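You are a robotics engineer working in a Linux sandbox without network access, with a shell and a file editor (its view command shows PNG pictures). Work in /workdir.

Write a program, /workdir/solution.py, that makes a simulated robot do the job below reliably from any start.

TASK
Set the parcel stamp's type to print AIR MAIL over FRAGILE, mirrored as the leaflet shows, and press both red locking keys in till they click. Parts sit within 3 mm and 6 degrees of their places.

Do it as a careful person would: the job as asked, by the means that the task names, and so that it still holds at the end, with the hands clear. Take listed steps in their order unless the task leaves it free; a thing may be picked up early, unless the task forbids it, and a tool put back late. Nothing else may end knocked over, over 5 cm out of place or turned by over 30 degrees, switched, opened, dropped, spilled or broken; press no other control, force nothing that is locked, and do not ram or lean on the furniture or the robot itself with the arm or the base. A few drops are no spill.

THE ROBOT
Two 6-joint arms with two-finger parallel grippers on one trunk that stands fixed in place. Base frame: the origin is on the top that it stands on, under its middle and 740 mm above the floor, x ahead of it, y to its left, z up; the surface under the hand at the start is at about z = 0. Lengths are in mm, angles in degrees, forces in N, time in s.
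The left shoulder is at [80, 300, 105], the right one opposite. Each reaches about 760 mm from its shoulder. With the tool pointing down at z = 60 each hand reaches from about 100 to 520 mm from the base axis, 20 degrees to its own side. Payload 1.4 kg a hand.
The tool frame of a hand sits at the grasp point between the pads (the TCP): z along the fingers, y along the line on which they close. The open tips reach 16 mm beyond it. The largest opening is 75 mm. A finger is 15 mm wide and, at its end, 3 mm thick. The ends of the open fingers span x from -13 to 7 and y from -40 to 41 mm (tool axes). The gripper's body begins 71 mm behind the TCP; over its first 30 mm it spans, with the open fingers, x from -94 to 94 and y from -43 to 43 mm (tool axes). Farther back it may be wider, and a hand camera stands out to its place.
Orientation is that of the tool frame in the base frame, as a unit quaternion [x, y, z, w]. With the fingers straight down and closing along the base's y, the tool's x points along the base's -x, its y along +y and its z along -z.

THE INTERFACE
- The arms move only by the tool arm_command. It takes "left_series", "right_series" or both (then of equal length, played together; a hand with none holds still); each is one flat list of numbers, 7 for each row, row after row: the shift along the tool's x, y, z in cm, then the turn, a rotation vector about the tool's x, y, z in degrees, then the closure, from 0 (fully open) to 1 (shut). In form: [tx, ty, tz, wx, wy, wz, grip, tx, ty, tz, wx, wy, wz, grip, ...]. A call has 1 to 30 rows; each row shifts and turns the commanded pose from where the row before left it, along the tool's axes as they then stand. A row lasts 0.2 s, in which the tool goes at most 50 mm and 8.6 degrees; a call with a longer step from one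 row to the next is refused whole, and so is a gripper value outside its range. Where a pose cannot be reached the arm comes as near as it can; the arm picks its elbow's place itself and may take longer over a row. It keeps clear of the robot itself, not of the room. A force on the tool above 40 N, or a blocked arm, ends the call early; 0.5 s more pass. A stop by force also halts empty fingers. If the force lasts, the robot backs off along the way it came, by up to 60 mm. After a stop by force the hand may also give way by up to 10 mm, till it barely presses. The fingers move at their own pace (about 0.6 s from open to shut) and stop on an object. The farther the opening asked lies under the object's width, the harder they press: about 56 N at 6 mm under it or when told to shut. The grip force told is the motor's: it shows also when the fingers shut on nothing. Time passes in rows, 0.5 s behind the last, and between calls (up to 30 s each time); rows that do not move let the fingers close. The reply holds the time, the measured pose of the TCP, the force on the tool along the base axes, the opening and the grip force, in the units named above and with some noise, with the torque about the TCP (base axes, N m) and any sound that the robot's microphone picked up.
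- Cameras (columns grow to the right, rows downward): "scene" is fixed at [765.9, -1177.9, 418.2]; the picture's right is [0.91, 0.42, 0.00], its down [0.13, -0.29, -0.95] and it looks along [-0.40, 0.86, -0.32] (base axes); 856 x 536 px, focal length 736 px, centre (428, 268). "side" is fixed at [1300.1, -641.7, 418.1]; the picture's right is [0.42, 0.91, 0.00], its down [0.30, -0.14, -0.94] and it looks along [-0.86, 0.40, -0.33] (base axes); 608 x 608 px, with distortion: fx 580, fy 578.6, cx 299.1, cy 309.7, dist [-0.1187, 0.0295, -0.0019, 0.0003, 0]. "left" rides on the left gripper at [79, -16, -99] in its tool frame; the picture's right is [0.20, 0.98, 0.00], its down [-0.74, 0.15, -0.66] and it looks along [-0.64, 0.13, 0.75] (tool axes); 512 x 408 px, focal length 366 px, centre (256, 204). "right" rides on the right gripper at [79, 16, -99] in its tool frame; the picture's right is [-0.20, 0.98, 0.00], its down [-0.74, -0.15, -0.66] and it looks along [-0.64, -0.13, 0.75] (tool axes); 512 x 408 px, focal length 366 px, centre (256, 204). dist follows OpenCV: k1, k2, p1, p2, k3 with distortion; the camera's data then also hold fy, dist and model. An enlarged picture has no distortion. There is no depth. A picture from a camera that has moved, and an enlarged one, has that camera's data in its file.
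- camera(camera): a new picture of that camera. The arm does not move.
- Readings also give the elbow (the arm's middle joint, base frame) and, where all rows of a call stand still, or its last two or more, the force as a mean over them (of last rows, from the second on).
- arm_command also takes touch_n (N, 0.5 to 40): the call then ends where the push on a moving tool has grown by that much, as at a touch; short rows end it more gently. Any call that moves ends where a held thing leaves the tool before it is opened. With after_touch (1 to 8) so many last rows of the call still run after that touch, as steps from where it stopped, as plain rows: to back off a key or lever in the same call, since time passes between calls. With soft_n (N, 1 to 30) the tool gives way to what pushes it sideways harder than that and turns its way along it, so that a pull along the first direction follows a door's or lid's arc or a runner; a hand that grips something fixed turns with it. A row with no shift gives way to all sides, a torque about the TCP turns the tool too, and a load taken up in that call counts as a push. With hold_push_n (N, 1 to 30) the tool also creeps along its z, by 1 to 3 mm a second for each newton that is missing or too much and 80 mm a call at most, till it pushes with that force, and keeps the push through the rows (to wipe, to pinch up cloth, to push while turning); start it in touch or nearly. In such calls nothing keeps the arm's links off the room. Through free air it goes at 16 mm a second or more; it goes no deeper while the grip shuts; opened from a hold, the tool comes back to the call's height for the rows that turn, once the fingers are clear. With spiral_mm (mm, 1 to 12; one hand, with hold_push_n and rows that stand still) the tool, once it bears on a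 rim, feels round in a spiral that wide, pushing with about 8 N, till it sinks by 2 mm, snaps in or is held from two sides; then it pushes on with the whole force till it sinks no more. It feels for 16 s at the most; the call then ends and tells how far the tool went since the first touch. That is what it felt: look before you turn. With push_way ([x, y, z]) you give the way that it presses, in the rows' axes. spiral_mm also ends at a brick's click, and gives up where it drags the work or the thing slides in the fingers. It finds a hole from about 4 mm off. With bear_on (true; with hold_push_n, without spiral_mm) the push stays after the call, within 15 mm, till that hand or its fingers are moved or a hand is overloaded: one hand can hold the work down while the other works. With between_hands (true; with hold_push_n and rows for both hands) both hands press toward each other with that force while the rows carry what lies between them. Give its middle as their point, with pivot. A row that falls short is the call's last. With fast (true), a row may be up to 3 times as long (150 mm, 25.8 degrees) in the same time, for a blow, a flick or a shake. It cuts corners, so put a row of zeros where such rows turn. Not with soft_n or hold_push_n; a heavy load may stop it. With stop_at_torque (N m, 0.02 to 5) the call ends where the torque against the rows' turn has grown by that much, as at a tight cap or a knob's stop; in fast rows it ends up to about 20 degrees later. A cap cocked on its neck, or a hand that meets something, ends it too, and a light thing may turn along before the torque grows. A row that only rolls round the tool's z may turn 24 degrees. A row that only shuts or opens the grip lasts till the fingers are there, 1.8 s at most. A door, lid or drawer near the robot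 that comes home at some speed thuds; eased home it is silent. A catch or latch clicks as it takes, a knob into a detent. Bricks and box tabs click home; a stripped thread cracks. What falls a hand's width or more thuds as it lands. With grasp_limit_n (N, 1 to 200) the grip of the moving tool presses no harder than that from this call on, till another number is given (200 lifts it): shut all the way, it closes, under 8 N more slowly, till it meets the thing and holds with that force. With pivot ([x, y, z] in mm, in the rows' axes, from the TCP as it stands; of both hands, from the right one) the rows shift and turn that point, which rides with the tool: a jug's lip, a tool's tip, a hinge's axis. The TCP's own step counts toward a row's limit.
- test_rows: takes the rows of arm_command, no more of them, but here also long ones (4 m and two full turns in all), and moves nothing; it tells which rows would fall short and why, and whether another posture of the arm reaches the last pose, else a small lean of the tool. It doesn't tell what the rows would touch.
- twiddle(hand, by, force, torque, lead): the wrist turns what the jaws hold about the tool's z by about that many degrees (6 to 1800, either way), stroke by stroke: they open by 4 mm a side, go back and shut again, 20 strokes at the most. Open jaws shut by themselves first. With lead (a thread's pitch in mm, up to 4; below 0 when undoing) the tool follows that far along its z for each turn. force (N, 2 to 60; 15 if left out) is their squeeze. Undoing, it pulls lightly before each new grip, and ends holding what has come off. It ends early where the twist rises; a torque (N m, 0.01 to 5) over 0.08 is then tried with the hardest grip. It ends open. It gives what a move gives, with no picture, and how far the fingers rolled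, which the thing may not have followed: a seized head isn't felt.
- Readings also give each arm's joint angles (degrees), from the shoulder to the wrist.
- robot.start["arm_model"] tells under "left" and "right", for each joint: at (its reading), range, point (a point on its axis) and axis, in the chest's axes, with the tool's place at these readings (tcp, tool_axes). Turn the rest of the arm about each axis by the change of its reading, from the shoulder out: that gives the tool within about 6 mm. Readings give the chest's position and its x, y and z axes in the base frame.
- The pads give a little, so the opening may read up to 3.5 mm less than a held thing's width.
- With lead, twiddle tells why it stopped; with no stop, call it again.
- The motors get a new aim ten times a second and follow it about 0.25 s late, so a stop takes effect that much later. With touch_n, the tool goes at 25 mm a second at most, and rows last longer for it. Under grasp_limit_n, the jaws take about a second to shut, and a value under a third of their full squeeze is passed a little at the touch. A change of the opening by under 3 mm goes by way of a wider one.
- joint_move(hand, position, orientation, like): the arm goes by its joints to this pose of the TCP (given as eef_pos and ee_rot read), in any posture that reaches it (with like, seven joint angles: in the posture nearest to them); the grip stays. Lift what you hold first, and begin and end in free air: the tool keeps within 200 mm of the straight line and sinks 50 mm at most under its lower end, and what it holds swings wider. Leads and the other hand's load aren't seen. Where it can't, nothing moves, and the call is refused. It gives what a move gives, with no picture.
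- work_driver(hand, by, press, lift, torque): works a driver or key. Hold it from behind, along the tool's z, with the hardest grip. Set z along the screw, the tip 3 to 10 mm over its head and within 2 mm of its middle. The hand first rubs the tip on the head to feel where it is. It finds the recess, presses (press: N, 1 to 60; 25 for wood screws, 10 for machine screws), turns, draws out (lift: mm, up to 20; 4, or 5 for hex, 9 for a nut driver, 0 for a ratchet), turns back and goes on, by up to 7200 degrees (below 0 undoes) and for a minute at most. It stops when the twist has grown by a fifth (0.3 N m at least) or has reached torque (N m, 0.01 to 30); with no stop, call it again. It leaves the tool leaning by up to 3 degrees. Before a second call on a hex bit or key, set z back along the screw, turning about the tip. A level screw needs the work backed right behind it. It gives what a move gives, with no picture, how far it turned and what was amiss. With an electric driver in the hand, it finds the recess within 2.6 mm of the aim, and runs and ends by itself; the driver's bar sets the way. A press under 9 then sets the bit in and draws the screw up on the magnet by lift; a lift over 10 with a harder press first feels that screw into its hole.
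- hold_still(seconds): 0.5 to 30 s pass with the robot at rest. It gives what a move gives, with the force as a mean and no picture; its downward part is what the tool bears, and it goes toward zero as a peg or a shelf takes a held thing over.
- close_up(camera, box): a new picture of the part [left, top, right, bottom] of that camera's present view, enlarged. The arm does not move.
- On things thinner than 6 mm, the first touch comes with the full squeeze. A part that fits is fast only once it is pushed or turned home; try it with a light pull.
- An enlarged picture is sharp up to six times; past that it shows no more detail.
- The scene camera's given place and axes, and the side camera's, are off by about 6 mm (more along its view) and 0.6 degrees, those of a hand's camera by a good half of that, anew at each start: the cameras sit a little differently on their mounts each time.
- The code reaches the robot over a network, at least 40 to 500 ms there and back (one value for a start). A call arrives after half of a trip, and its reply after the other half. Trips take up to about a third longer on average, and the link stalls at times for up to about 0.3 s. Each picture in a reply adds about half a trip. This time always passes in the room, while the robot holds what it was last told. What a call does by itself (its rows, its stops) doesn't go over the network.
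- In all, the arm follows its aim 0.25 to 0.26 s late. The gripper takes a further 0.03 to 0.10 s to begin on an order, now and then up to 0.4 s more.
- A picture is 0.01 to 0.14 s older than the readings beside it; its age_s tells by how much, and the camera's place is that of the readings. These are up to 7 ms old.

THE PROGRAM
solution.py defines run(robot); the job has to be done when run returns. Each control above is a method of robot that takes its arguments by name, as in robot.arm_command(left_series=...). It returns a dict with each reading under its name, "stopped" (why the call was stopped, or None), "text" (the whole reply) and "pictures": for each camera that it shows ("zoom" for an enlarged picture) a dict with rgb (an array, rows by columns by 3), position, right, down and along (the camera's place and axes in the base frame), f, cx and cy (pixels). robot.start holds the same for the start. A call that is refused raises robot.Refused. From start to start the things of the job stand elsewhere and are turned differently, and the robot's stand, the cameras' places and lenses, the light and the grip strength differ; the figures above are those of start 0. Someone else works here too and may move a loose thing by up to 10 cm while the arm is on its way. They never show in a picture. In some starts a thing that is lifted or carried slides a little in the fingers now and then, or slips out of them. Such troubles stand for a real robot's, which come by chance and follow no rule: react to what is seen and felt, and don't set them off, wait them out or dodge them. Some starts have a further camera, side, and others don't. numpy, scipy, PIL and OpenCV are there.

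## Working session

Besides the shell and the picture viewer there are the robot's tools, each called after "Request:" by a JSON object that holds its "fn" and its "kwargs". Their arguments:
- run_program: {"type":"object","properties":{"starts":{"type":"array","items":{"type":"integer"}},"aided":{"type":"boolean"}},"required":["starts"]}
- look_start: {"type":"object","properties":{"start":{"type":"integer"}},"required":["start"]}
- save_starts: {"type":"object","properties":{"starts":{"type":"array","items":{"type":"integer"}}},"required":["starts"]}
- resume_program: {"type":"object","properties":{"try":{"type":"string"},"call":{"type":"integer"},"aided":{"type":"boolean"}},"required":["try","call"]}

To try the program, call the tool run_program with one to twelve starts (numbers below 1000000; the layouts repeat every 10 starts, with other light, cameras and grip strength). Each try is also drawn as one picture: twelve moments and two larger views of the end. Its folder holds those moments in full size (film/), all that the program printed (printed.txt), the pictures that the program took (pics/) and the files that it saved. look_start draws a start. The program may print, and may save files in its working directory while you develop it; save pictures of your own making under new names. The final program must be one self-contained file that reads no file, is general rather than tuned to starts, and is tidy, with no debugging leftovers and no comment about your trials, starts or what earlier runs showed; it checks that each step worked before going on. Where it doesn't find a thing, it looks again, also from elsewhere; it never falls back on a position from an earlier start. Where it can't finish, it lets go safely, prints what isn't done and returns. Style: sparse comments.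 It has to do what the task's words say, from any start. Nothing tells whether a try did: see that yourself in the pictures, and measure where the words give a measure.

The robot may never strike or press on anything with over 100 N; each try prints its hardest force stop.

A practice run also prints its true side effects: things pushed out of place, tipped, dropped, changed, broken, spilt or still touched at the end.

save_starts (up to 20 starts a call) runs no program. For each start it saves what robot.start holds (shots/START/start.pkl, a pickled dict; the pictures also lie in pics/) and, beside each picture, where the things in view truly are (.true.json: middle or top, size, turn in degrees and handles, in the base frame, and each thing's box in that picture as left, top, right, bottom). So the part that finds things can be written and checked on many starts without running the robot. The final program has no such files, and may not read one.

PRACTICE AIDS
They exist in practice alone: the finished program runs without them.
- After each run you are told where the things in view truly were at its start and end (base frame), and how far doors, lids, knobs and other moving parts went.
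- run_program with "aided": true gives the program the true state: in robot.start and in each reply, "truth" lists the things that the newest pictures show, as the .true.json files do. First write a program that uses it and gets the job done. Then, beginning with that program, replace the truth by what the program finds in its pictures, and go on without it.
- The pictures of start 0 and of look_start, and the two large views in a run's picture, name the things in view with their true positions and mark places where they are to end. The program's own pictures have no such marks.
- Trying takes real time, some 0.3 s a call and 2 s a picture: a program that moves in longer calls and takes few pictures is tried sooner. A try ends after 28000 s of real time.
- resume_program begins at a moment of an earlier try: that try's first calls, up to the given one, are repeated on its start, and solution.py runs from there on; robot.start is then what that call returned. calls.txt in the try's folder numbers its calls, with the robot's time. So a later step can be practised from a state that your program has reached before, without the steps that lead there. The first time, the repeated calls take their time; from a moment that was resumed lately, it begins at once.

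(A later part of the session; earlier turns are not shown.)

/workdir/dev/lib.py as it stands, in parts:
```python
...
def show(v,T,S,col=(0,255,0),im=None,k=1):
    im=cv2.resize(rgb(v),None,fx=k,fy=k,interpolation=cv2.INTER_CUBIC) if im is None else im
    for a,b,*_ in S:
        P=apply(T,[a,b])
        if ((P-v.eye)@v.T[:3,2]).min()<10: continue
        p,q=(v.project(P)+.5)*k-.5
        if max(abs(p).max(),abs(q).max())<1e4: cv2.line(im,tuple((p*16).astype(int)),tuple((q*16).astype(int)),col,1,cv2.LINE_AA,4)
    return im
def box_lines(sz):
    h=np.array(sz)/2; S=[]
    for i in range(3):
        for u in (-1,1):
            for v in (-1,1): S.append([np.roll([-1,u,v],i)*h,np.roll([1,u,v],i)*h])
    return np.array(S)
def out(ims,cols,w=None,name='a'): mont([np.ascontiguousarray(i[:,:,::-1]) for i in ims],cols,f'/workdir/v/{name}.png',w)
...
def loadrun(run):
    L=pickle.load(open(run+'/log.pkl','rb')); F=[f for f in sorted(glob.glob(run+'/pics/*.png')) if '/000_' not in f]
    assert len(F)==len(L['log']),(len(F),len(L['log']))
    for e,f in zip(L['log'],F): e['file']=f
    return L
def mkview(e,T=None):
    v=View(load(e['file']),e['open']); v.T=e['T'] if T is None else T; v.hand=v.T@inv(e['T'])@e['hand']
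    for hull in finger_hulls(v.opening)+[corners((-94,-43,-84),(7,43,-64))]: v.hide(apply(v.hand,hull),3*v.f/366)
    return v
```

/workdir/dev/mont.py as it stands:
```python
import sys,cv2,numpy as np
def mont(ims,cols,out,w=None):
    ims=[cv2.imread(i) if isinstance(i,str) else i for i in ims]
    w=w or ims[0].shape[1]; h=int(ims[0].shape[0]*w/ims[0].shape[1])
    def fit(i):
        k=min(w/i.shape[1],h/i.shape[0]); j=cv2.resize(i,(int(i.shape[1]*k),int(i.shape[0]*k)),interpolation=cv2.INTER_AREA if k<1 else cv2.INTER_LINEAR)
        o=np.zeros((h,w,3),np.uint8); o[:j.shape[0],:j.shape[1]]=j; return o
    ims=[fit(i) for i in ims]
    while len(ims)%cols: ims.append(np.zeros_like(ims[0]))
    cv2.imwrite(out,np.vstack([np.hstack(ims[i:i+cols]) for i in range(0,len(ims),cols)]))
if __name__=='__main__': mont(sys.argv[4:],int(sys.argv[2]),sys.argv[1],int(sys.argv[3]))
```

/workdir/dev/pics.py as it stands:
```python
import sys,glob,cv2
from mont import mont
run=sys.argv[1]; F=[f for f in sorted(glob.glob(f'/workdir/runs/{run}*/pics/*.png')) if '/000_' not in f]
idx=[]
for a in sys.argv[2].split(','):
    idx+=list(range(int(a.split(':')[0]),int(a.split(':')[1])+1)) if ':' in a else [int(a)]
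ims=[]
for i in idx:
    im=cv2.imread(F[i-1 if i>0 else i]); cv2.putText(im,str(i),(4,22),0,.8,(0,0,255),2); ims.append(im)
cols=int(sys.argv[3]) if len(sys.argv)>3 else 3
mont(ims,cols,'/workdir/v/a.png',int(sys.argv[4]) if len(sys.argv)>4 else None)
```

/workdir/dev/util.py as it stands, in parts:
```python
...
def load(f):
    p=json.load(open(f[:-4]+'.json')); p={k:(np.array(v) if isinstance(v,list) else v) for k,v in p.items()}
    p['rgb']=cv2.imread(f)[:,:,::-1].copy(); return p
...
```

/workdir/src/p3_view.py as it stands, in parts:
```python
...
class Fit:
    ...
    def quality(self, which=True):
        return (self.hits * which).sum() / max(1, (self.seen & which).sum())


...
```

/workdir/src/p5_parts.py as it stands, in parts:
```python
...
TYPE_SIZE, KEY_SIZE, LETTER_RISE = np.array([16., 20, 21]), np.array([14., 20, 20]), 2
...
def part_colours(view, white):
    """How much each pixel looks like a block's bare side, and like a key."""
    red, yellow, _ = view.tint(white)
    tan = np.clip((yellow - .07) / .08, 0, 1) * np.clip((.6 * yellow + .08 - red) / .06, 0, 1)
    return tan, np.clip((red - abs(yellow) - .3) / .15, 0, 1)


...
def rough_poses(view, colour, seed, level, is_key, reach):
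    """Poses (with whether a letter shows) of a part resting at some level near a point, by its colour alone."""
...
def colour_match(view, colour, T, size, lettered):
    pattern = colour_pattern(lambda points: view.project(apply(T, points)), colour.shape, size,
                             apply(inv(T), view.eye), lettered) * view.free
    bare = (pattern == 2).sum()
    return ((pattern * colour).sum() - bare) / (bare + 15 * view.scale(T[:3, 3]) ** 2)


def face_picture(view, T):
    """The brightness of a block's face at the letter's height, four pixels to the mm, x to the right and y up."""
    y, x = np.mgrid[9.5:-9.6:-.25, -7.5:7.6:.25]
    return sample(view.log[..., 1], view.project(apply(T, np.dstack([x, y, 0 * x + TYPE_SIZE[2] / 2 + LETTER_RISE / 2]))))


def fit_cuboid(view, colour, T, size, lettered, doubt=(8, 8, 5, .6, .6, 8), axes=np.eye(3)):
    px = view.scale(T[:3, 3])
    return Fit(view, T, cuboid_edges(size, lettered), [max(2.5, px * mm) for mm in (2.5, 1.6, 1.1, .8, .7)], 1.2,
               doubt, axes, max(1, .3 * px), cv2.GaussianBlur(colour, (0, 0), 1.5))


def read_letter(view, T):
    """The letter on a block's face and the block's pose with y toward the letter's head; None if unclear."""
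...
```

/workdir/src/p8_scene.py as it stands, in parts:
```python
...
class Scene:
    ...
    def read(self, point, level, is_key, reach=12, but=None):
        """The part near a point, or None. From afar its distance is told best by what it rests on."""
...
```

```bash
cd /workdir; grep -v "TEXT right joints\|stops so far" runs/021_start0/printed.txt | cut -c1-170 | head -230; ls runs/021_start0/
```

```text
[0 c122 0s] find A A@[255, -107, 19] z+ yaw-73
[0 c122 0s] plan A final=True p6>6 o25 e0.6
[1 c125 2s] reread False A@[255, -107, 19] z+ yaw-73 7.3
[1 c125 2s] lose A@[255, -107, 19] z+ yaw-73
[5 c129 6s] !! SETBACK the part is not where it was
[5 c130 6s] recover None
[5 c130 6s] find A A@[98, -34, 9] z+ yaw-83
[5 c130 8s] plan A final=False p-5>-5 o32 e2.0
[6 c132 9s] reread True A@[97, -37, 12] z+ yaw-84 1.0
[7 c133 10s] plan A final=False p-5>-5 o32 e2.0
[8 c136 11s] reread True A@[98, -37, 12] z+ yaw-84 1.2
[9 c141 11s] check_hold 1.74 14.8 [ 5.   0.1 17.7] [-0. -1. 88.]
[10 c143 12s] check_hold 1.72 14.8 [ 5.1  0.1 17.8] [-1. -0. 88.]
[10 c146 12s] find A A@[117, 14, 11] z+ yaw36
[10 c146 12s] plan A final=True p32>32 o36 e2.0
[11 c148 13s] reread True A@[120, 17, 13] z+ yaw36 2.3
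[12 c149 13s] plan A final=True p32>32 o36 e1.5
[13 c152 14s] reread True A@[122, 16, 13] z+ yaw33 2.4
[13 c153 14s] TEXT right hand out of reach, approached as far as the arm can: row 1 (row 1: the arm would meet the robot's body; short by 12.0 mm and 3.0 degrees)
[14 c156 14s] check_hold 1.76 18.7 [ 4.5  0.5 28.1] [ 0.  0. 90.]
[15 c159 15s] ! measure the stamp is not where it was
[15 c159 15s] !! SETBACK the stamp is not where it was
[16 c162 16s] check_hold 1.85 18.7 [ 4.6  0.5 28. ] [ 0.  0. 90.]
[16 c165 16s] recover None
[16 c165 16s] find A A@[119, 17, 11] z+ yaw50
[16 c165 16s] plan A final=True p24>24 o36 e2.0
[17 c167 18s] reread True A@[121, 20, 12] z+ yaw49 1.6
[18 c168 18s] plan A final=True p24>24 o36 e2.0
[19 c171 19s] reread True A@[121, 19, 13] z+ yaw49 1.9
[20 c176 19s] check_hold 1.81 19.1 [ 2.6  0.3 17.6] [-0. -0. 90.]
[21 c179 21s] measure 0.81 [ 387.  -254.6   76.4] -46.46
[21 c179 21s] check_hold 1.68 19.1 [ 2.6  0.2 17.7] [-1. -0. 89.]
[21 c185 21s] press [59.4 20. ] h 2.91 [59.6 18.9] F 1.8
[21 c188 21s] slide 64.39 [64.3 20.  16.9]
[22 c191 22s] measure 0.82 [ 387.7 -254.7   75.9] -46.57
[22 c191 23s] standing A [-0.4  1.2  0. ] [-0. -0.  0.] 0.27
[22 c191 23s] find I I@[356, -389, 7] z+ yaw7
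[22 c191 23s] plan I final=True p24>24 o36 e2.0
[23 c193 24s] reread False I@[356, -389, 7] z+ yaw7 -3.7
[23 c193 24s] lose I@[356, -389, 7] z+ yaw7
[25 c195 26s] !! SETBACK the part is not where it was
[25 c196 26s] recover None
[25 c196 26s] find I I@[379, -62, 10] z+ yaw124
[25 c196 26s] plan I final=True p24>24 o36 e2.0
[26 c198 28s] reread True I@[382, -66, 11] z+ yaw124 0.8
[27 c199 28s] plan I final=True p24>24 o36 e1.9
[28 c202 30s] reread True I@[381, -64, 11] z+ yaw125 0.7
[29 c207 30s] check_hold 1.83 19.0 [ 1.4 -0.1 17.3] [ 0.  0. 90.]
[30 c210 32s] measure 0.8 [ 387.1 -254.6   76.1] -46.41
[30 c210 32s] check_hold 1.68 19.0 [ 1.8  0.  16.7] [-0. -0. 90.]
[30 c215 32s] press [43.2 20. ] h 4.71 [43.1 19. ] F 10.0
[30 c217 32s] slide 48.17 [47.8 21.6 18.2]
[31 c220 33s] measure 0.8 [ 387.3 -254.7   76.2] -46.47
[31 c220 33s] standing I [-3.1  0.3 -0. ] [-0. -0.  0.] 0.19
[31 c220 33s] find R R@[350, -467, 13] z+ yaw149
[31 c220 34s] plan R final=False p10>10 o32 e2.0
[32 c222 36s] reread True R@[353, -469, 9] z+ yaw148 -1.3
[33 c223 38s] reread True I@[395, -486, 11] z+ yaw6 0.4
[35 c225 42s] plan R final=False p10>10 o32 e2.0
[36 c228 44s] reread True R@[351, -470, 10] z+ yaw148 -0.6
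[37 c234 44s] check_hold 1.78 15.2 [-2.4  0.2 18.3] [-0.  0. 89.]
[38 c236 44s] check_hold 1.78 15.2 [-2.5  0.1 18.4] [ 0. -1. 89.]
[38 c239 44s] find R R@[351, -410, 11] z+ yaw-120
[38 c239 44s] plan R final=True p16>16 o36 e2.0
[39 c241 46s] reread True R@[348, -410, 10] z+ yaw-122 -0.7
[41 c243 48s] plan R final=True p16>16 o36 e2.0
[42 c246 50s] reread True R@[349, -410, 12] z+ yaw-122 0.8
[43 c252 50s] check_hold 1.67 19.2 [-0.8  0.3 15.9] [ 1.  0. 89.]
[44 c255 52s] measure 0.83 [ 386.2 -254.3   76.1] -46.41
[44 c255 52s] check_hold 1.76 19.2 [-0.9  0.5 16.3] [-1. -0. 89.]
[44 c261 52s] press [26.9 20. ] h 5.01 [26.6 18.8] F 9.3
[44 c264 52s] slide 31.95 [31.6 20.1 18.7]
[45 c267 53s] measure 0.85 [ 386.7 -254.5   76.5] -46.58
[45 c267 53s] standing R [-0.8 -0.1  0. ] [0. 1. 0.] 0.83
[46 c269 58s] reread True None@[328, -331, 11] z+ yaw154 0.0
[46 c269 58s] inspect True None@[328, -331, 11] z+ yaw154 [(0, 1), (1, -1), (1, 1)]
[47 c271 62s] reread True None@[328, -332, 11] z+ yaw153 0.0
[47 c271 62s] inspect True None@[328, -332, 11] z+ yaw153 [(0, 1), (1, -1), (1, 1)]
[48 c273 67s] reread True None@[327, -332, 11] z+ yaw153 0.0
[48 c273 67s] inspect True None@[327, -332, 11] z+ yaw153 [(0, 1), (1, -1), (1, 1)]
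[49 c275 71s] reread True None@[328, -332, 10] z+ yaw153 -1.0
[49 c275 71s] inspect True None@[328, -332, 10] z+ yaw153 [(0, 1), (1, -1), (1, 1)]
[49 c275 71s] inspect False None@[328, -332, 10] z+ yaw153 [(0, 1), (1, -1), (1, 1)]
[50 c277 76s] reread True I@[231, -298, 11] z+ yaw3 0.6
[50 c277 76s] inspect True I@[231, -298, 11] z+ yaw3 [(1, -1)]
[50 c277 76s] inspect False None@[328, -332, 10] z+ yaw153 [(0, 1), (1, -1), (1, 1)]
[50 c278 79s] TEXT right hand out of reach, approached as far as the arm can: row 9 (row 9: joint 4 at its end (1 is at the shoulder); short by 18.0 mm and 7.0 degrees)
[51 c279 80s] reread False None@[227, -123, 24] z+ yaw114 13.0
[51 c279 80s] lose None@[227, -123, 24] z+ yaw114
[51 c279 80s] inspect True None@[227, -123, 24] z+ yaw114 [(1, 1)]
[51 c279 80s] inspect False None@[328, -332, 10] z+ yaw153 [(0, 1), (1, -1), (1, 1)]
[52 c281 85s] reread True A@[325, 182, 16] z+ yaw72 5.5
[52 c281 85s] inspect True A@[325, 182, 16] z+ yaw72 [(0, -1), (1, -1)]
[52 c281 85s] inspect False None@[328, -332, 10] z+ yaw153 [(0, 1), (1, -1), (1, 1)]
[52 c281 86s] inspect False None@[412, -589, 12] z+ yaw53 [(0, 1), (1, 1), (2, 1)]
[52 c281 88s] inspect False None@[257, -704, 27] y+ yaw68 [(1, 1), (2, -1)]
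[52 c281 89s] inspect False None@[91, -675, 23] z+ yaw156 [(1, -1), (2, 1)]
[54 c284 93s] inspect False None@[328, -332, 10] z+ yaw153 [(0, 1), (1, -1), (1, 1)]
[54 c284 95s] inspect False None@[412, -589, 12] z+ yaw53 [(0, 1), (1, 1), (2, 1)]
[54 c284 97s] inspect False None@[91, -675, 23] z+ yaw156 [(1, -1), (2, 1)]
[54 c284 98s] inspect False None@[257, -704, 27] y+ yaw68 [(1, 1), (2, -1)]
[55 c286 100s] inspect False None@[328, -332, 10] z+ yaw153 [(0, 1), (1, -1), (1, 1)]
[55 c286 102s] inspect False None@[412, -589, 12] z+ yaw53 [(0, 1), (1, 1), (2, 1)]
[55 c286 103s] inspect False None@[91, -675, 23] z+ yaw156 [(1, -1), (2, 1)]
[56 c288 107s] reread False None@[257, -704, 27] y+ yaw68 17.0
[56 c288 107s] lose None@[257, -704, 27] y+ yaw68
[56 c288 107s] inspect True None@[257, -704, 27] y+ yaw68 [(1, 1), (2, -1)]
[56 c288 108s] inspect False None@[412, -589, 12] z+ yaw53 [(0, 1), (1, 1), (2, 1)]
[56 c288 110s] inspect False None@[91, -675, 23] z+ yaw156 [(1, -1), (2, 1)]
[56 c288 110s] inspect False None@[328, -332, 10] z+ yaw153 [(0, 1), (1, -1), (1, 1)]
[57 c290 111s] inspect False None@[412, -589, 12] z+ yaw53 [(0, 1), (1, 1), (2, 1)]
[57 c290 111s] inspect False None@[328, -332, 10] z+ yaw153 [(0, 1), (1, -1), (1, 1)]
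[57 c290 111s] inspect False None@[91, -675, 23] z+ yaw156 [(1, -1), (2, 1)]
[58 c292 113s] inspect False None@[412, -589, 12] z+ yaw53 [(0, 1), (1, 1), (2, 1)]
[58 c292 113s] inspect False None@[328, -332, 10] z+ yaw153 [(0, 1), (1, -1), (1, 1)]
[58 c292 113s] inspect False None@[91, -675, 23] z+ yaw156 [(1, -1), (2, 1)]
[59 c294 114s] inspect False None@[412, -589, 12] z+ yaw53 [(0, 1), (1, 1), (2, 1)]
[59 c294 114s] inspect False None@[91, -675, 23] z+ yaw156 [(1, -1), (2, 1)]
[59 c294 114s] inspect False None@[328, -332, 10] z+ yaw153 [(0, 1), (1, -1), (1, 1)]
[60 c296 116s] inspect False None@[328, -332, 10] z+ yaw153 [(0, 1), (1, -1), (1, 1)]
[60 c296 116s] inspect False None@[412, -589, 12] z+ yaw53 [(0, 1), (1, 1), (2, 1)]
[60 c296 116s] inspect False None@[91, -675, 23] z+ yaw156 [(1, -1), (2, 1)]
[69 c306 133s] inspect False None@[328, -332, 10] z+ yaw153 [(0, 1), (1, -1), (1, 1)]
[69 c306 133s] inspect False None@[412, -589, 12] z+ yaw53 [(0, 1), (1, 1), (2, 1)]
[69 c306 135s] inspect False None@[258, -753, 10] y+ yaw150 [(1, 1), (2, 1)]
[70 c308 139s] reread False None@[248, -771, 11] z+ yaw151 0.0
[70 c308 139s] lose None@[248, -771, 11] z+ yaw151
[70 c308 139s] inspect True None@[248, -771, 11] z+ yaw151 [(1, -1), (2, 1)]
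[71 c310 143s] reread True None@[220, -816, 11] z+ yaw133 0.0
[71 c310 143s] inspect True None@[220, -816, 11] z+ yaw133 [(0, 1), (1, 1), (2, 1)]
[71 c310 143s] inspect False None@[91, -675, 23] z+ yaw156 [(1, -1), (2, 1)]
[72 c312 147s] reread False None@[220, -816, 11] z+ yaw133 0.0
[72 c312 147s] lose None@[220, -816, 11] z+ yaw133
[72 c312 147s] inspect True None@[220, -816, 11] z+ yaw133 [(0, 1), (1, 1), (2, 1)]
[73 c314 149s] reread False None@[258, -753, 10] y+ yaw150 0.0
[73 c314 149s] lose None@[258, -753, 10] y+ yaw150
[73 c314 149s] inspect True None@[258, -753, 10] y+ yaw150 [(1, 1), (2, 1)]
[73 c314 149s] inspect False None@[91, -675, 23] z+ yaw156 [(1, -1), (2, 1)]
[73 c314 150s] inspect False None@[271, -836, 11] z+ yaw157 [(1, -1), (2, 1)]
[73 c314 152s] inspect False None@[283, -808, 10] y+ yaw155 [(1, 1), (2, 1)]
[73 c314 152s] inspect False None@[412, -589, 12] z+ yaw53 [(0, 1), (1, 1), (2, 1)]
[73 c314 152s] inspect False None@[328, -332, 10] z+ yaw153 [(0, 1), (1, -1), (1, 1)]
[74 c316 153s] lose None@[271, -836, 11] z+ yaw157
[74 c316 153s] lose None@[283, -808, 10] y+ yaw155
[76 c318 156s] inspect False None@[91, -675, 23] z+ yaw156 [(1, -1), (2, 1)]
[76 c318 156s] inspect False None@[412, -589, 12] z+ yaw53 [(0, 1), (1, 1), (2, 1)]
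[76 c318 157s] inspect False None@[423, -605, 10] y+ yaw53 [(0, -1)]
[76 c318 157s] inspect False None@[328, -332, 10] z+ yaw153 [(0, 1), (1, -1), (1, 1)]
[77 c320 157s] inspect False None@[91, -675, 23] z+ yaw156 [(1, -1), (2, 1)]
[77 c320 157s] inspect False None@[412, -589, 12] z+ yaw53 [(0, 1), (1, 1), (2, 1)]
[77 c320 158s] inspect False None@[423, -605, 10] y+ yaw53 [(0, -1)]
[77 c320 158s] inspect False None@[328, -332, 10] z+ yaw153 [(0, 1), (1, -1), (1, 1)]
[78 c322 159s] inspect False None@[91, -675, 23] z+ yaw156 [(1, -1), (2, 1)]
[78 c322 159s] inspect False None@[412, -589, 12] z+ yaw53 [(0, 1), (1, 1), (2, 1)]
[78 c322 159s] inspect False None@[423, -605, 10] y+ yaw53 [(0, -1)]
[78 c322 159s] inspect False None@[328, -332, 10] z+ yaw153 [(0, 1), (1, -1), (1, 1)]
[80 c325 162s] inspect False None@[423, -605, 10] y+ yaw53 [(0, -1)]
[80 c325 162s] inspect False None@[412, -589, 12] z+ yaw53 [(0, 1), (1, 1), (2, 1)]
[80 c325 162s] inspect False None@[91, -675, 23] z+ yaw156 [(1, -1), (2, 1)]
[80 c325 162s] inspect False None@[328, -332, 10] z+ yaw153 [(0, 1), (1, -1), (1, 1)]
[81 c327 163s] lose None@[91, -675, 23] z+ yaw156
[81 c327 163s] inspect False None@[328, -332, 10] z+ yaw153 [(0, 1), (1, -1), (1, 1)]
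[81 c327 163s] inspect False None@[412, -589, 12] z+ yaw53 [(0, 1), (1, 1), (2, 1)]
[81 c327 163s] inspect False None@[423, -605, 10] y+ yaw53 [(0, -1)]
[82 c329 163s] inspect False None@[328, -332, 10] z+ yaw153 [(0, 1), (1, -1), (1, 1)]
[82 c329 163s] inspect False None@[412, -589, 12] z+ yaw53 [(0, 1), (1, 1), (2, 1)]
[82 c329 163s] inspect False None@[423, -605, 10] y+ yaw53 [(0, -1)]
[83 c331 164s] inspect False None@[328, -332, 10] z+ yaw153 [(0, 1), (1, -1), (1, 1)]
[83 c331 164s] inspect False None@[412, -589, 12] z+ yaw53 [(0, 1), (1, 1), (2, 1)]
[83 c331 164s] inspect False None@[423, -605, 10] y+ yaw53 [(0, -1)]
[84 c334 166s] inspect False None@[328, -332, 10] z+ yaw153 [(0, 1), (1, -1), (1, 1)]
[84 c334 166s] inspect False None@[412, -589, 12] z+ yaw53 [(0, 1), (1, 1), (2, 1)]
[84 c334 166s] inspect False None@[423, -605, 10] y+ yaw53 [(0, -1)]
[85 c336 167s] inspect False None@[328, -332, 10] z+ yaw153 [(0, 1), (1, -1), (1, 1)]
[85 c336 167s] inspect False None@[412, -589, 12] z+ yaw53 [(0, 1), (1, 1), (2, 1)]
[85 c336 167s] inspect False None@[423, -605, 10] y+ yaw53 [(0, -1)]
[86 c338 168s] inspect False None@[412, -589, 12] z+ yaw53 [(0, 1), (1, 1), (2, 1)]
[86 c338 168s] inspect False None@[423, -605, 10] y+ yaw53 [(0, -1)]
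[86 c338 168s] inspect False None@[328, -332, 10] z+ yaw153 [(0, 1), (1, -1), (1, 1)]
[86 c338 168s] find blank None@[412, -589, 12] y+ yaw53
[86 c338 171s] plan None final=False p25>25 o32 e2.0
[87 c340 172s] reread False None@[412, -589, 12] y+ yaw53 1.8
[87 c340 172s] lose None@[412, -589, 12] y+ yaw53
[88 c341 172s] !! SETBACK the part is not where it was
[88 c342 172s] recover None
[88 c342 172s] inspect False None@[423, -605, 10] y+ yaw53 [(0, -1)]
[88 c342 172s] inspect False None@[328, -332, 10] z+ yaw153 [(0, 1), (1, -1), (1, 1)]
[89 c344 173s] inspect False None@[328, -332, 10] z+ yaw153 [(0, 1), (1, -1), (1, 1)]
[89 c344 173s] inspect False None@[423, -605, 10] y+ yaw53 [(0, -1)]
[90 c346 174s] inspect False None@[423, -605, 10] y+ yaw53 [(0, -1)]
[90 c346 174s] inspect False None@[328, -332, 10] z+ yaw153 [(0, 1), (1, -1), (1, 1)]
[91 c348 174s] inspect False None@[423, -605, 10] y+ yaw53 [(0, -1)]
[91 c348 174s] inspect False None@[328, -332, 10] z+ yaw153 [(0, 1), (1, -1), (1, 1)]
[91 c348 175s] find blank None@[423, -605, 10] z+ yaw53
[91 c348 175s] plan None final=False p25>25 o32 e2.0
[92 c350 177s] reread True None@[415, -595, 15] z+ yaw52 4.8
[93 c351 178s] plan None final=False p25>25 o32 e2.0
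[94 c354 179s] reread True None@[416, -595, 15] z+ yaw52 3.9
[94 c359 179s] !! SETBACK the fingers missed the part
[94 c360 179s] recover None
[94 c360 179s] inspect False None@[328, -332, 10] z+ yaw153 [(0, 1), (1, -1), (1, 1)]
[94 c360 180s] inspect False None@[416, -595, 15] z+ yaw52 [(0, -1), (1, 1), (2, 1)]
[94 c360 181s] find blank None@[328, -332, 10] z+ yaw153
[94 c360 182s] plan None final=False p25>25 o36 e2.0
[95 c362 183s] reread True None@[332, -335, 10] z+ yaw154 -1.1
[96 c363 184s] plan None final=False p38>25 o36 e2.0
[97 c365 185s] reread True None@[332, -334, 10] z+ yaw154 -0.5
[99 c367 188s] plan None final=False p38>25 o36 e2.0
[100 c370 190s] reread True None@[331, -335, 11] z+ yaw153 -0.1
[100 c376 190s] !! SETBACK the fingers missed the part
[100 c377 190s] recover None
[100 c377 191s] inspect False None@[430, -588, 11] z+ yaw55 [(0, 1), (1, 1)]
[101 c379 193s] reread True None@[349, -332, 11] z+ yaw136 0.0
[101 c379 193s] inspect True None@[349, -332, 11] z+ yaw136 [(0, 1), (1, -1), (1, 1)]
[101 c379 194s] inspect False None@[430, -588, 11] z+ yaw55 [(0, 1), (1, 1)]
[102 c381 196s] reread True None@[350, -332, 11] z+ yaw136 0.0
[102 c381 196s] inspect True None@[350, -332, 11] z+ yaw136 [(0, 1), (1, -1), (1, 1)]
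[102 c381 197s] inspect False None@[430, -588, 11] z+ yaw55 [(0, 1), (1, 1)]
[103 c383 199s] reread True None@[348, -333, 11] z+ yaw136 0.0
[103 c383 199s] inspect True None@[348, -333, 11] z+ yaw136 [(0, 1), (1, -1), (1, 1)]
[103 c383 200s] inspect False None@[430, -588, 11] z+ yaw55 [(0, 1), (1, 1)]
[104 c385 202s] reread True None@[348, -333, 11] z+ yaw136 0.0
[104 c385 202s] inspect True None@[348, -333, 11] z+ yaw136 [(0, 1), (1, -1), (1, 1)]
[104 c385 202s] inspect False None@[430, -588, 11] z+ yaw55 [(0, 1), (1, 1)]
[104 c385 202s] inspect False None@[348, -333, 11] z+ yaw136 [(0, 1), (1, -1), (1, 1)]
[104 c385 203s] inspect False None@[416, -595, 15] z+ yaw52 [(0, -1), (1, 1), (2, 1)]
[104 c385 204s] find blank None@[430, -588, 11] z+ yaw55
[104 c385 205s] plan None final=False p-5>-5 o36 e1.1
[105 c388 207s] reread True None@[430, -587, 15] z+ yaw54 4.2
[106 c389 207s] reread False None@[416, -595, 15] z+ yaw52 3.9
calls.txt
ck_0146.z
ck_0191.z
ck_0220.z
ck_0239.z
ck_0267.z
ck_0405.z
ck_0439.z
ck_0559.z
ck_0588.z
ck_0604.z
ck_0647.z
ck_0671.z
ck_0695.z
ck_0724.z
ck_0749.z
ck_0777.z
ck_0802.z
ck_0882.z
ck_0928.z
ck_0945.z
ck_0974.z
ck_0998.z
ck_1029.z
ck_1088.z
film
film.png
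log.pkl
pics
printed.txt
solution.py
```

View /workdir/runs/021_start0/film.png

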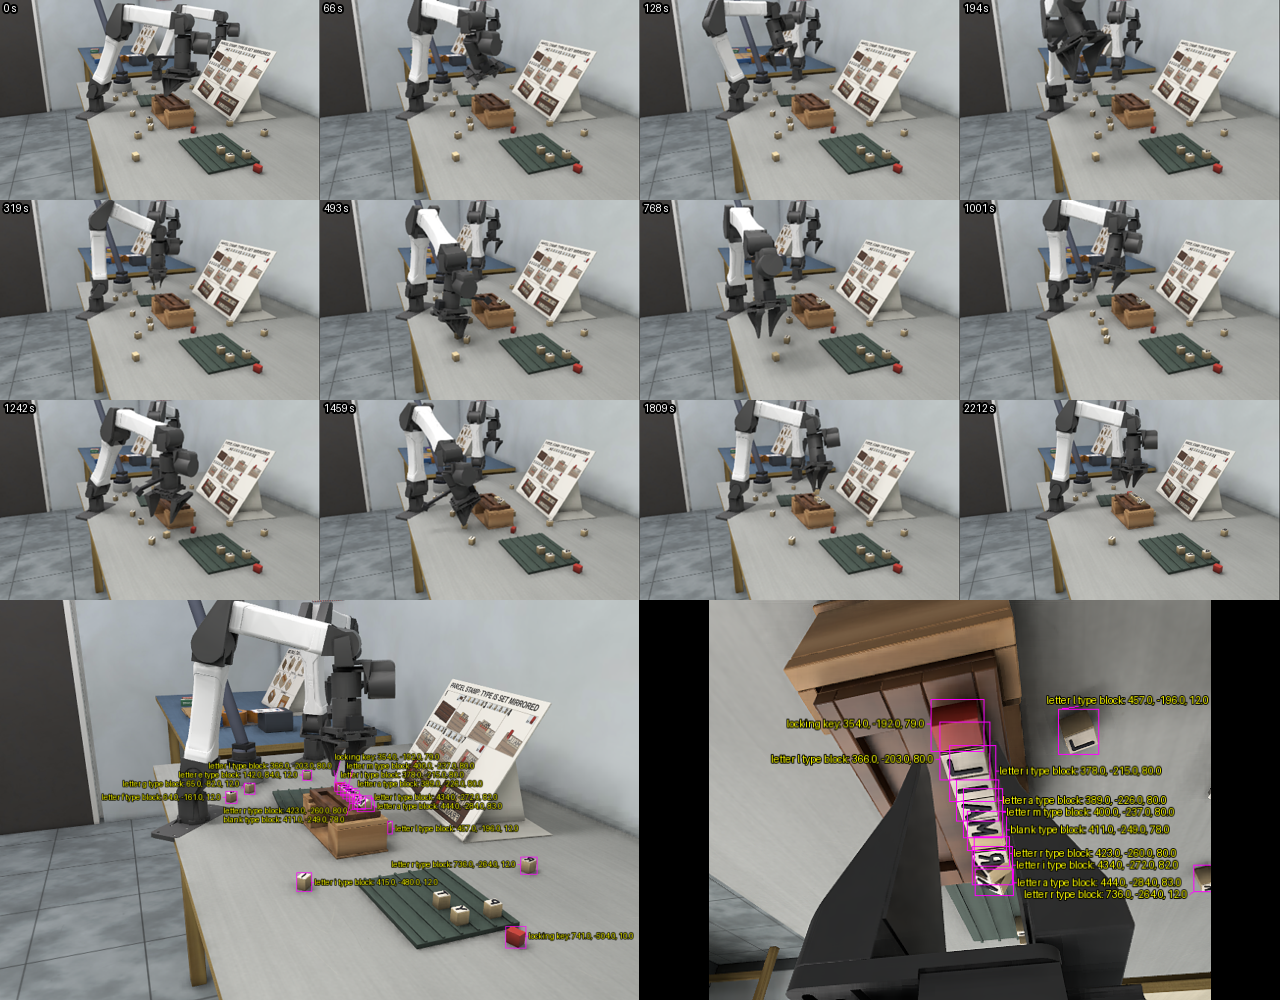

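```bash
cd /workdir; grep -v "TEXT right joints\|stops so far" runs/021_start0/printed.txt | grep "TEXT\|STOP\|SETBACK" | cut -c1-200 | awk '{$1="";$3="";print}' | head -40;  grep -v "TEXT right joints\|stops so far" runs/021_start0/printed.txt | tail -24 | cut -c1-150; tail -14 runs/021_start0/calls.txt | cut -c1-250; ls start0/pics pics | head -30
```

```text
 c129  !! SETBACK the part is not where it was
 c153  TEXT right hand out of reach, approached as far as the arm can: row 1 (row 1: the arm would meet the robot's body; short by 12.0 mm and 3.0 degrees)
 c159  !! SETBACK the stamp is not where it was
 c195  !! SETBACK the part is not where it was
 c278  TEXT right hand out of reach, approached as far as the arm can: row 9 (row 9: joint 4 at its end (1 is at the shoulder); short by 18.0 mm and 7.0 degrees)
 c341  !! SETBACK the part is not where it was
 c359  !! SETBACK the fingers missed the part
 c376  !! SETBACK the fingers missed the part
 c399  TEXT right hand out of reach, approached as far as the arm can: row 4 (row 4: joint 4 at its end (1 is at the shoulder); short by 5.0 mm and 1.0 degrees)
 c419  !! SETBACK the fingers missed the part
 c462  !! SETBACK the fingers missed the part
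 c467  !! SETBACK the part is not where it was
 c497  !! SETBACK the fingers missed the part
 c502  !! SETBACK the part is not where it was
 c534  STOP stopped in row 1 (right hand): the force on the tool passed its limit at 40 N (the readings are from after the stop); the commanded pose is now the measured one
 c534  TEXT stopped in row 1 (right hand): the force on the tool passed its limit at 40 N (the readings are from after the stop); the commanded pose is now the me
 c536  !! SETBACK the fingers missed the part
 c842  !! SETBACK the part does not go into the channel
 c886  !! SETBACK the part is not where it was
 c977  !! SETBACK the part is not where it was
[313 c1024 724s] slide -49.15 [-49.6  18.5   2. ]
[314 c1025 725s] measure 0.66 [ 386.2 -256.    75.8] -46.67
[314 c1025 725s] standing L [-1.6 -0.2 -0. ] [ 0. -0.  0.] 0.74
[314 c1026 725s] slide -48.61 [-49.1  18.8   2.4]
[315 c1029 726s] measure 0.73 [ 386.3 -255.7   76.4] -46.75
[315 c1029 726s] standing L [-0.8 -0.3 -0. ] [-0.  1. -0.] 0.79
[315 c1029 726s] find key key@[509, -345, 14] z+ yaw176
[315 c1029 726s] plan key final=True p6>6 o36 e1.7
[316 c1032 727s] reread True key@[509, -346, 10] z+ yaw177 -0.3
[317 c1033 727s] plan key final=True p6>6 o36 e1.8
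[318 c1036 728s] reread True key@[509, -346, 10] z+ yaw177 0.3
[319 c1042 728s] check_hold 1.82 19.1 [-3.7 -0.2 17.5] [ 1.  0. 89.]
[320 c1045 730s] measure 0.82 [ 384.3 -255.7   73.9] -46.49
[320 c1045 730s] check_hold 1.69 19.1 [-3.4  0.1 17.5] [-4.  0. 86.]
[320 c1049 730s] press [-64.4  20. ] h 6.9 [-64.8  20. ] F 14.9
[320 c1054 730s] press [-63.5  20. ] h 6.25 [-64.8  19.9] F 15.9
[320 c1060 730s] press [-64.   18.2] h 5.93 [-64.1  18.7] F 15.8
[320 c1066 730s] press [-64.   21.8] h 5.6 [-65.3  20.3] F 14.4
[320 c1070 730s] press [-62.6  20. ] h 5.57 [-64.1  19.8] F 12.4
[320 c1076 730s] press [-65.6  20. ] h 5.27 [-65.2  19.9] F 10.9
[320 c1077 730s] slide -65.0 [-65.3  20.2   4.6]
[320 c1085 730s] press_home False [-4.1 -2.7  3.2]
[321 c1088 731s] measure 0.8 [ 384.5 -254.    76.9] -46.75
[321 c1088 731s] standing key [ 0.6 -0.8  0. ] [ 0. -1.  0.] 0.65
1075 2196.1 s arm_command
1076 2198.2 s arm_command
1077 2199.5 s arm_command
1078 2200.5 s arm_command
1079 2201.6 s arm_command
1080 2202.7 s arm_command
1081 2203.7 s arm_command
1082 2204.8 s arm_command
1083 2205.9 s arm_command
1084 2207.0 s arm_command
1085 2208.6 s arm_command
1086 2210.3 s arm_command
1087 2211.8 s arm_command
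1088 2211.9 s close_up
pics:

start0/pics:
000_left.json
000_left.png
000_right.json
000_right.png
000_scene.json
000_scene.png
000_side.json
000_side.png
```

```bash
cd /workdir; ls runs/002_start5/pics runs/004_start0/pics runs/003_start9/pics | head -70; cd dev; python3 pics.py 021 -3,-2,-1 3 500; ls ../runs/021_start0/pics | wc -l
```

```text
runs/002_start5/pics:
000_left.json
000_left.png
000_right.json
000_right.png
000_scene.json
000_scene.png
000_side.json
000_side.png

runs/003_start9/pics:
000_left.json
000_left.png
000_right.json
000_right.png
000_scene.json
000_scene.png
000_side.json
000_side.png
001_zoom.json
001_zoom.png
002_zoom.json
002_zoom.png
003_zoom.json
003_zoom.png
004_zoom.json
004_zoom.png
005_zoom.json
005_zoom.png
006_zoom.json
006_zoom.png
007_zoom.json
007_zoom.png
008_right.json
008_right.png

runs/004_start0/pics:
000_left.json
000_left.png
000_right.json
000_right.png
000_scene.json
000_scene.png
000_side.json
000_side.png
056_right.json
056_right.png
644
```

View /workdir/v/a.png

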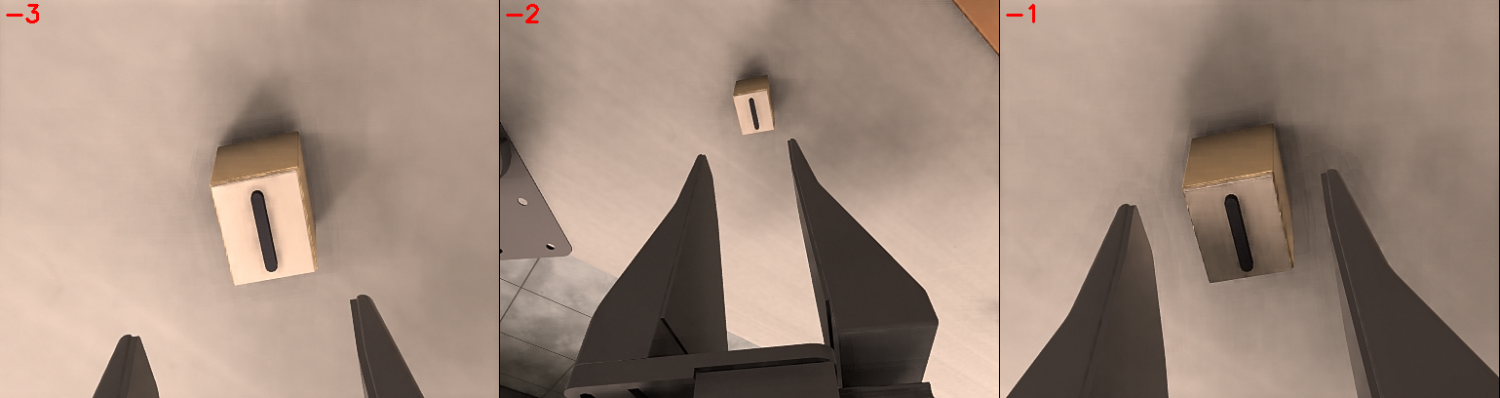

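```bash
cd /workdir/dev; sed -i "s#sorted(glob.glob(f'/workdir/runs/{run}\*/pics/\*.png'))#sorted(glob.glob(f'/workdir/runs/{run}*/pics/*.png'),key=lambda f:int(f.split('/')[-1].split('_')[0]))#" pics.py; sed -i "s#sorted(glob.glob(run+'/pics/\*.png'))#sorted(glob.glob(run+'/pics/*.png'),key=lambda f:int(f.split('/')[-1].split('_')[0]))#" lib.py; ls ../runs/021_start0/pics | sort -n | head -8 | tr '\n' ' '; python3 pics.py 021 -2,-1 2 700; cp ../v/a.png ../v/b.png; python3 pics.py 003 1:7 4 400
```

```text
152_right.json 152_right.png 156_zoom.json 156_zoom.png 157_right.json 157_right.png 158_zoom.json 158_zoom.png 
```

View /workdir/v/b.png

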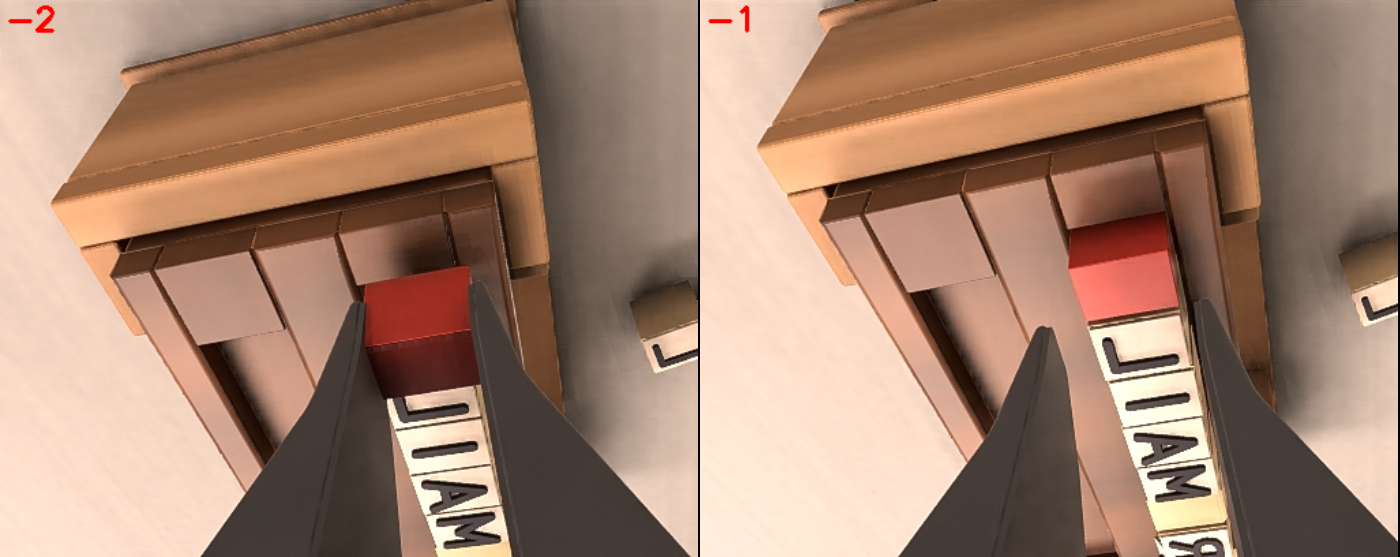

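View /workdir/v/a.png

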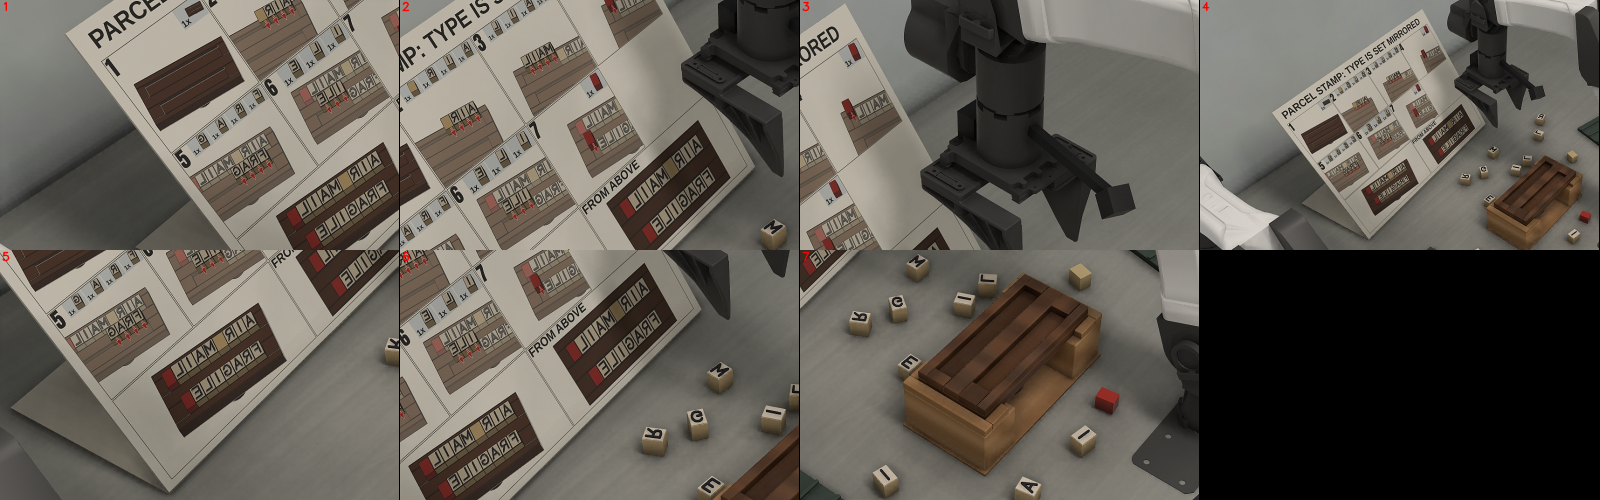

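```bash
cd /workdir/dev; python3 - <<'E'
import glob,pickle
F=sorted(glob.glob('../runs/021_start0/pics/*.png'),key=lambda f:int(f.split('/')[-1].split('_')[0]))
L=pickle.load(open('../runs/021_start0/log.pkl','rb'))
print(len(F),len(L['log']),[f.split('/')[-1] for f in F[:8]],[e['call'] for e in L['log'][:8]])
E
python3 pics.py 021 2,3,4,5,47,48,49,50,52,57,71,72 4 400
```

```text
322 321 ['152_right.png', '156_zoom.png', '157_right.png', '158_zoom.png', '159_zoom.png', '160_zoom.png', '163_zoom.png', '164_right.png'] [125, 126, 127, 128, 129, 132, 133, 136]
```

View /workdir/v/a.png

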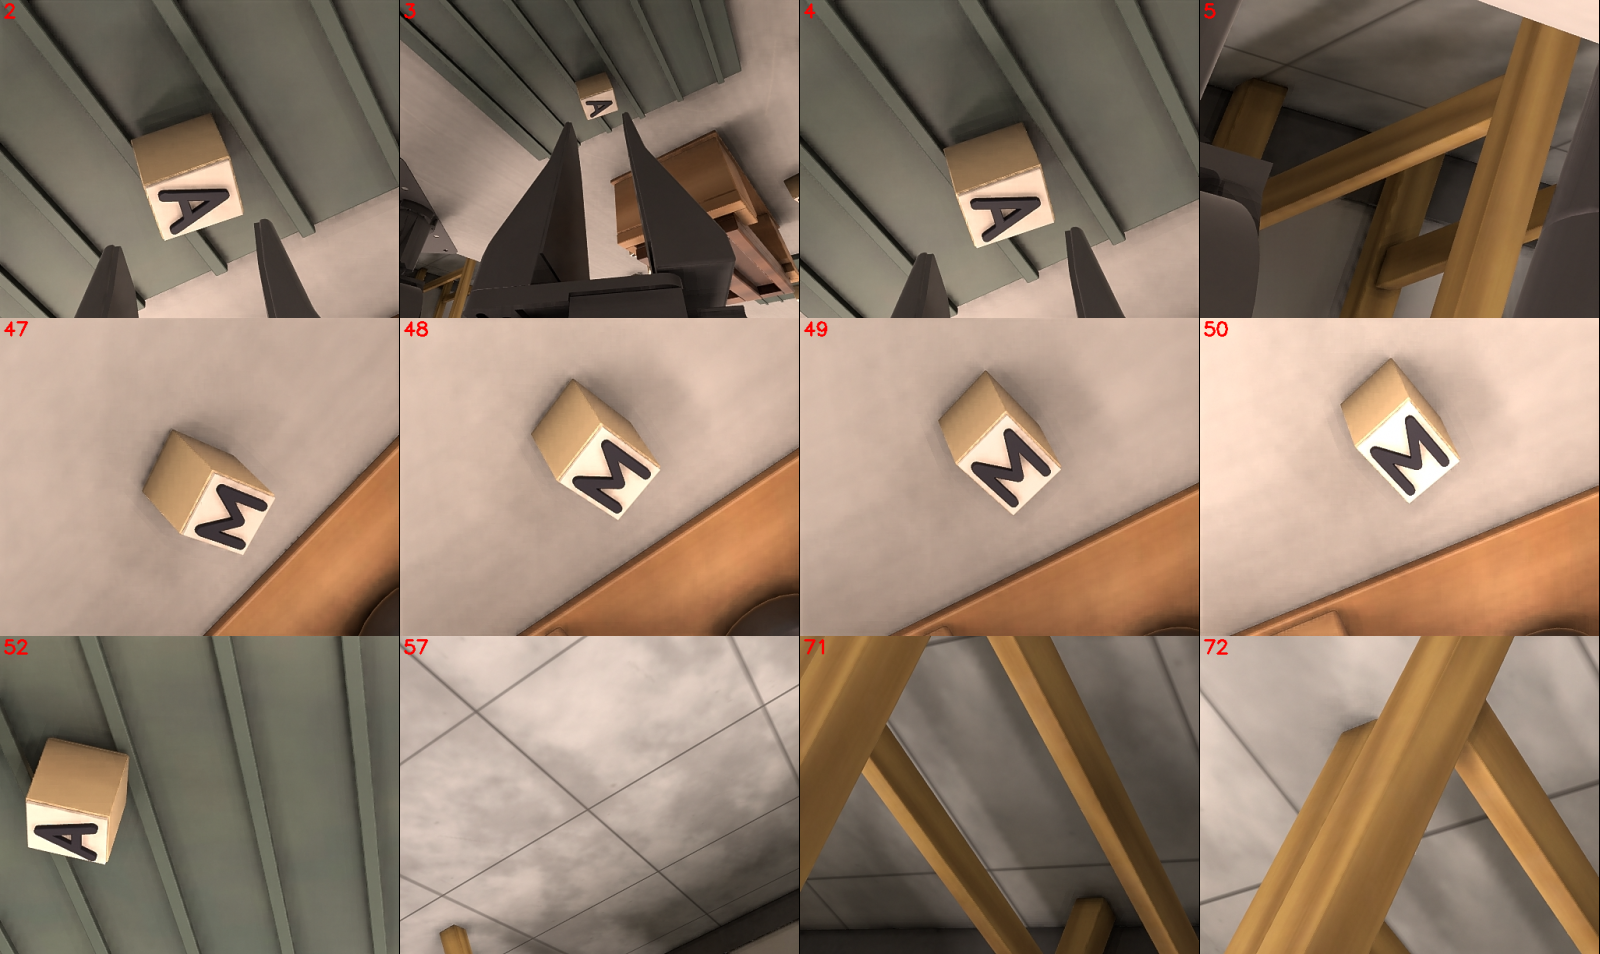

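```bash
cd /workdir/dev; cat t_read.py | head -50; python3 - <<'E'
s=open('lib.py').read()
s=s.replace("    assert len(F)==len(L['log'])","    if len(F)==len(L['log'])+1: F=F[1:]\n    assert len(F)==len(L['log'])")
open('lib.py','w').write(s)
E
cat > t_m.py <<'E'
from lib import *
L=loadrun('../runs/021_start0'); ims=[]
for i,seed,lv in ((1,(255,-107,19),9),(46,(328,-331,11),0),(47,(328,-331,11),0),(48,(328,-331,11),0),(49,(328,-331,11),0)):
    v=mkview(L['log'][i-1]); colour=part_colours(v,L['white'])[0]; best=None
    for T,let in rough_poses(v,colour,np.array(seed,float),lv,False,12):
        if not let: continue
        for doubt in ((8,8,5,.6,.6,8),(8,8,5,8,8,8)):
            fit=fit_cuboid(v,colour,T,TYPE_SIZE,let,doubt)
            r=read_letter(v,fit.T); print(i,doubt[3],fit.T[:3,3],fit.T[2,:3],round(fit.quality(),2),round(colour_match(v,colour,fit.T,TYPE_SIZE,let),2),r and r[0])
            if best is None or fit.quality()>best[0]: best=fit.quality(),fit.T
    ims.append(show(v,best[1],box_lines(TYPE_SIZE),k=1.5)); f=np.exp(face_picture(v,best[1])); ims.append(np.dstack([cv2.resize(f.clip(0,255).astype(np.uint8),(768,612))]*3))
out(ims,4,380)
E
OMP_NUM_THREADS=1 python3 t_m.py
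```

```text
from lib import *
from t_blk import items
for L,e in items(sorted(glob.glob('../runs/012_start2?'))):
    t=e['tag']; v=mkview(e); key='key' in t['name']
    if key: continue
    col=part_colours(v,L['white'])[key]; t0=time.time()
    m=(col>.5).astype(np.uint8); n,lab,st,ce=cv2.connectedComponentsWithStats(m); ce=ce[1:][st[1:,4]>300]; uv=ce[norm(ce-v.project(np.array(t['centre'])),axis=1).argmin()]
    seed=v.on_level(uv,10); R=[]; size=size_of(None)
    for T,let in rough_poses(v,col,seed,0,key,14):
        f=fit_cuboid(v,T,size); R.append((f.quality()+colour_match(v,col,f.T,size,let),f.quality(),let,f.T))
    R.sort(key=lambda r:-r[0]); sc,q,let,T=R[0]; t1=time.time()
    l,U,b,m=read_letter(v,T); eye=apply(inv(T),v.eye)
    print(t['name'][:9],t['tilt'],f'{sc:.2f}',let,l,f'{b:.2f} {m:.2f}',round(wrap(heading(U[:,0])-t['yaw'])),f'cos {eye[2]/norm(eye):.2f} {t1-t0:.1f} {time.time()-t1:.2f}')
1 0.6 [ 254.7  -109.51   20.05] [0.01 0.   1.  ] 0.34 0.49 A
1 8 [ 253.84 -110.08   19.84] [0.03 0.18 0.98] 0.9 0.74 A
1 0.6 [ 254.98 -105.17   30.16] [0. 0. 1.] 0.43 0.48 None
1 8 [ 254.86 -103.33   33.15] [-0.02 -0.01  1.  ] 0.53 0.52 None
46 0.6 [ 328.05 -330.34    9.85] [0.01 0.01 1.  ] 0.94 0.8 None
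46 8 [ 328.37 -330.03    9.22] [0.02 0.02 1.  ] 0.94 0.8 None
46 0.6 [ 326.6  -335.57   14.23] [-0.    0.01  1.  ] 0.55 0.5 None
46 8 [ 328.15 -333.92   11.35] [-0.01  0.02  1.  ] 0.55 0.52 None
46 0.6 [ 318.69 -339.99    8.18] [-1. -0.  0.] 0.21 0.39 None
46 8 [ 319.68 -343.82    9.29] [-0.93  0.34  0.17] 0.33 0.28 None
46 0.6 [ 319.17 -342.21    7.47] [-0.  1.  0.] 0.19 0.48 None
46 8 [ 319.47 -347.72   11.11] [0.35 0.92 0.19] 0.32 0.22 None
47 0.6 [ 328.53 -331.46    9.25] [0.01 0.02 1.  ] 0.95 0.79 None
47 8 [ 328.83 -331.17    8.51] [0.01 0.03 1.  ] 0.94 0.78 None
47 0.6 [ 326.82 -336.9    15.  ] [-0.  0.  1.] 0.55 0.49 None
47 8 [ 328.35 -335.31   11.63] [-0.02  0.01  1.  ] 0.55 0.5 None
48 0.6 [ 328.24 -331.51    8.69] [0.01 0.01 1.  ] 0.95 0.77 None
48 8 [ 328.43 -331.31    8.11] [0.01 0.02 1.  ] 0.94 0.75 None
48 0.6 [ 326.92 -336.64   14.82] [-0.  0.  1.] 0.49 0.47 None
48 8 [ 325.83 -337.8    17.77] [0.01 0.   1.  ] 0.5 0.45 None
49 0.6 [ 328.02 -331.99    9.55] [0.   0.01 1.  ] 0.95 0.76 None
49 8 [ 328.43 -331.56    8.23] [0.   0.02 1.  ] 0.94 0.74 None
49 0.6 [ 326.97 -336.95   15.4 ] [0. 0. 1.] 0.49 0.45 None
49 8 [ 325.91 -338.17   18.59] [ 0.01 -0.    1.  ] 0.51 0.43 None
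```

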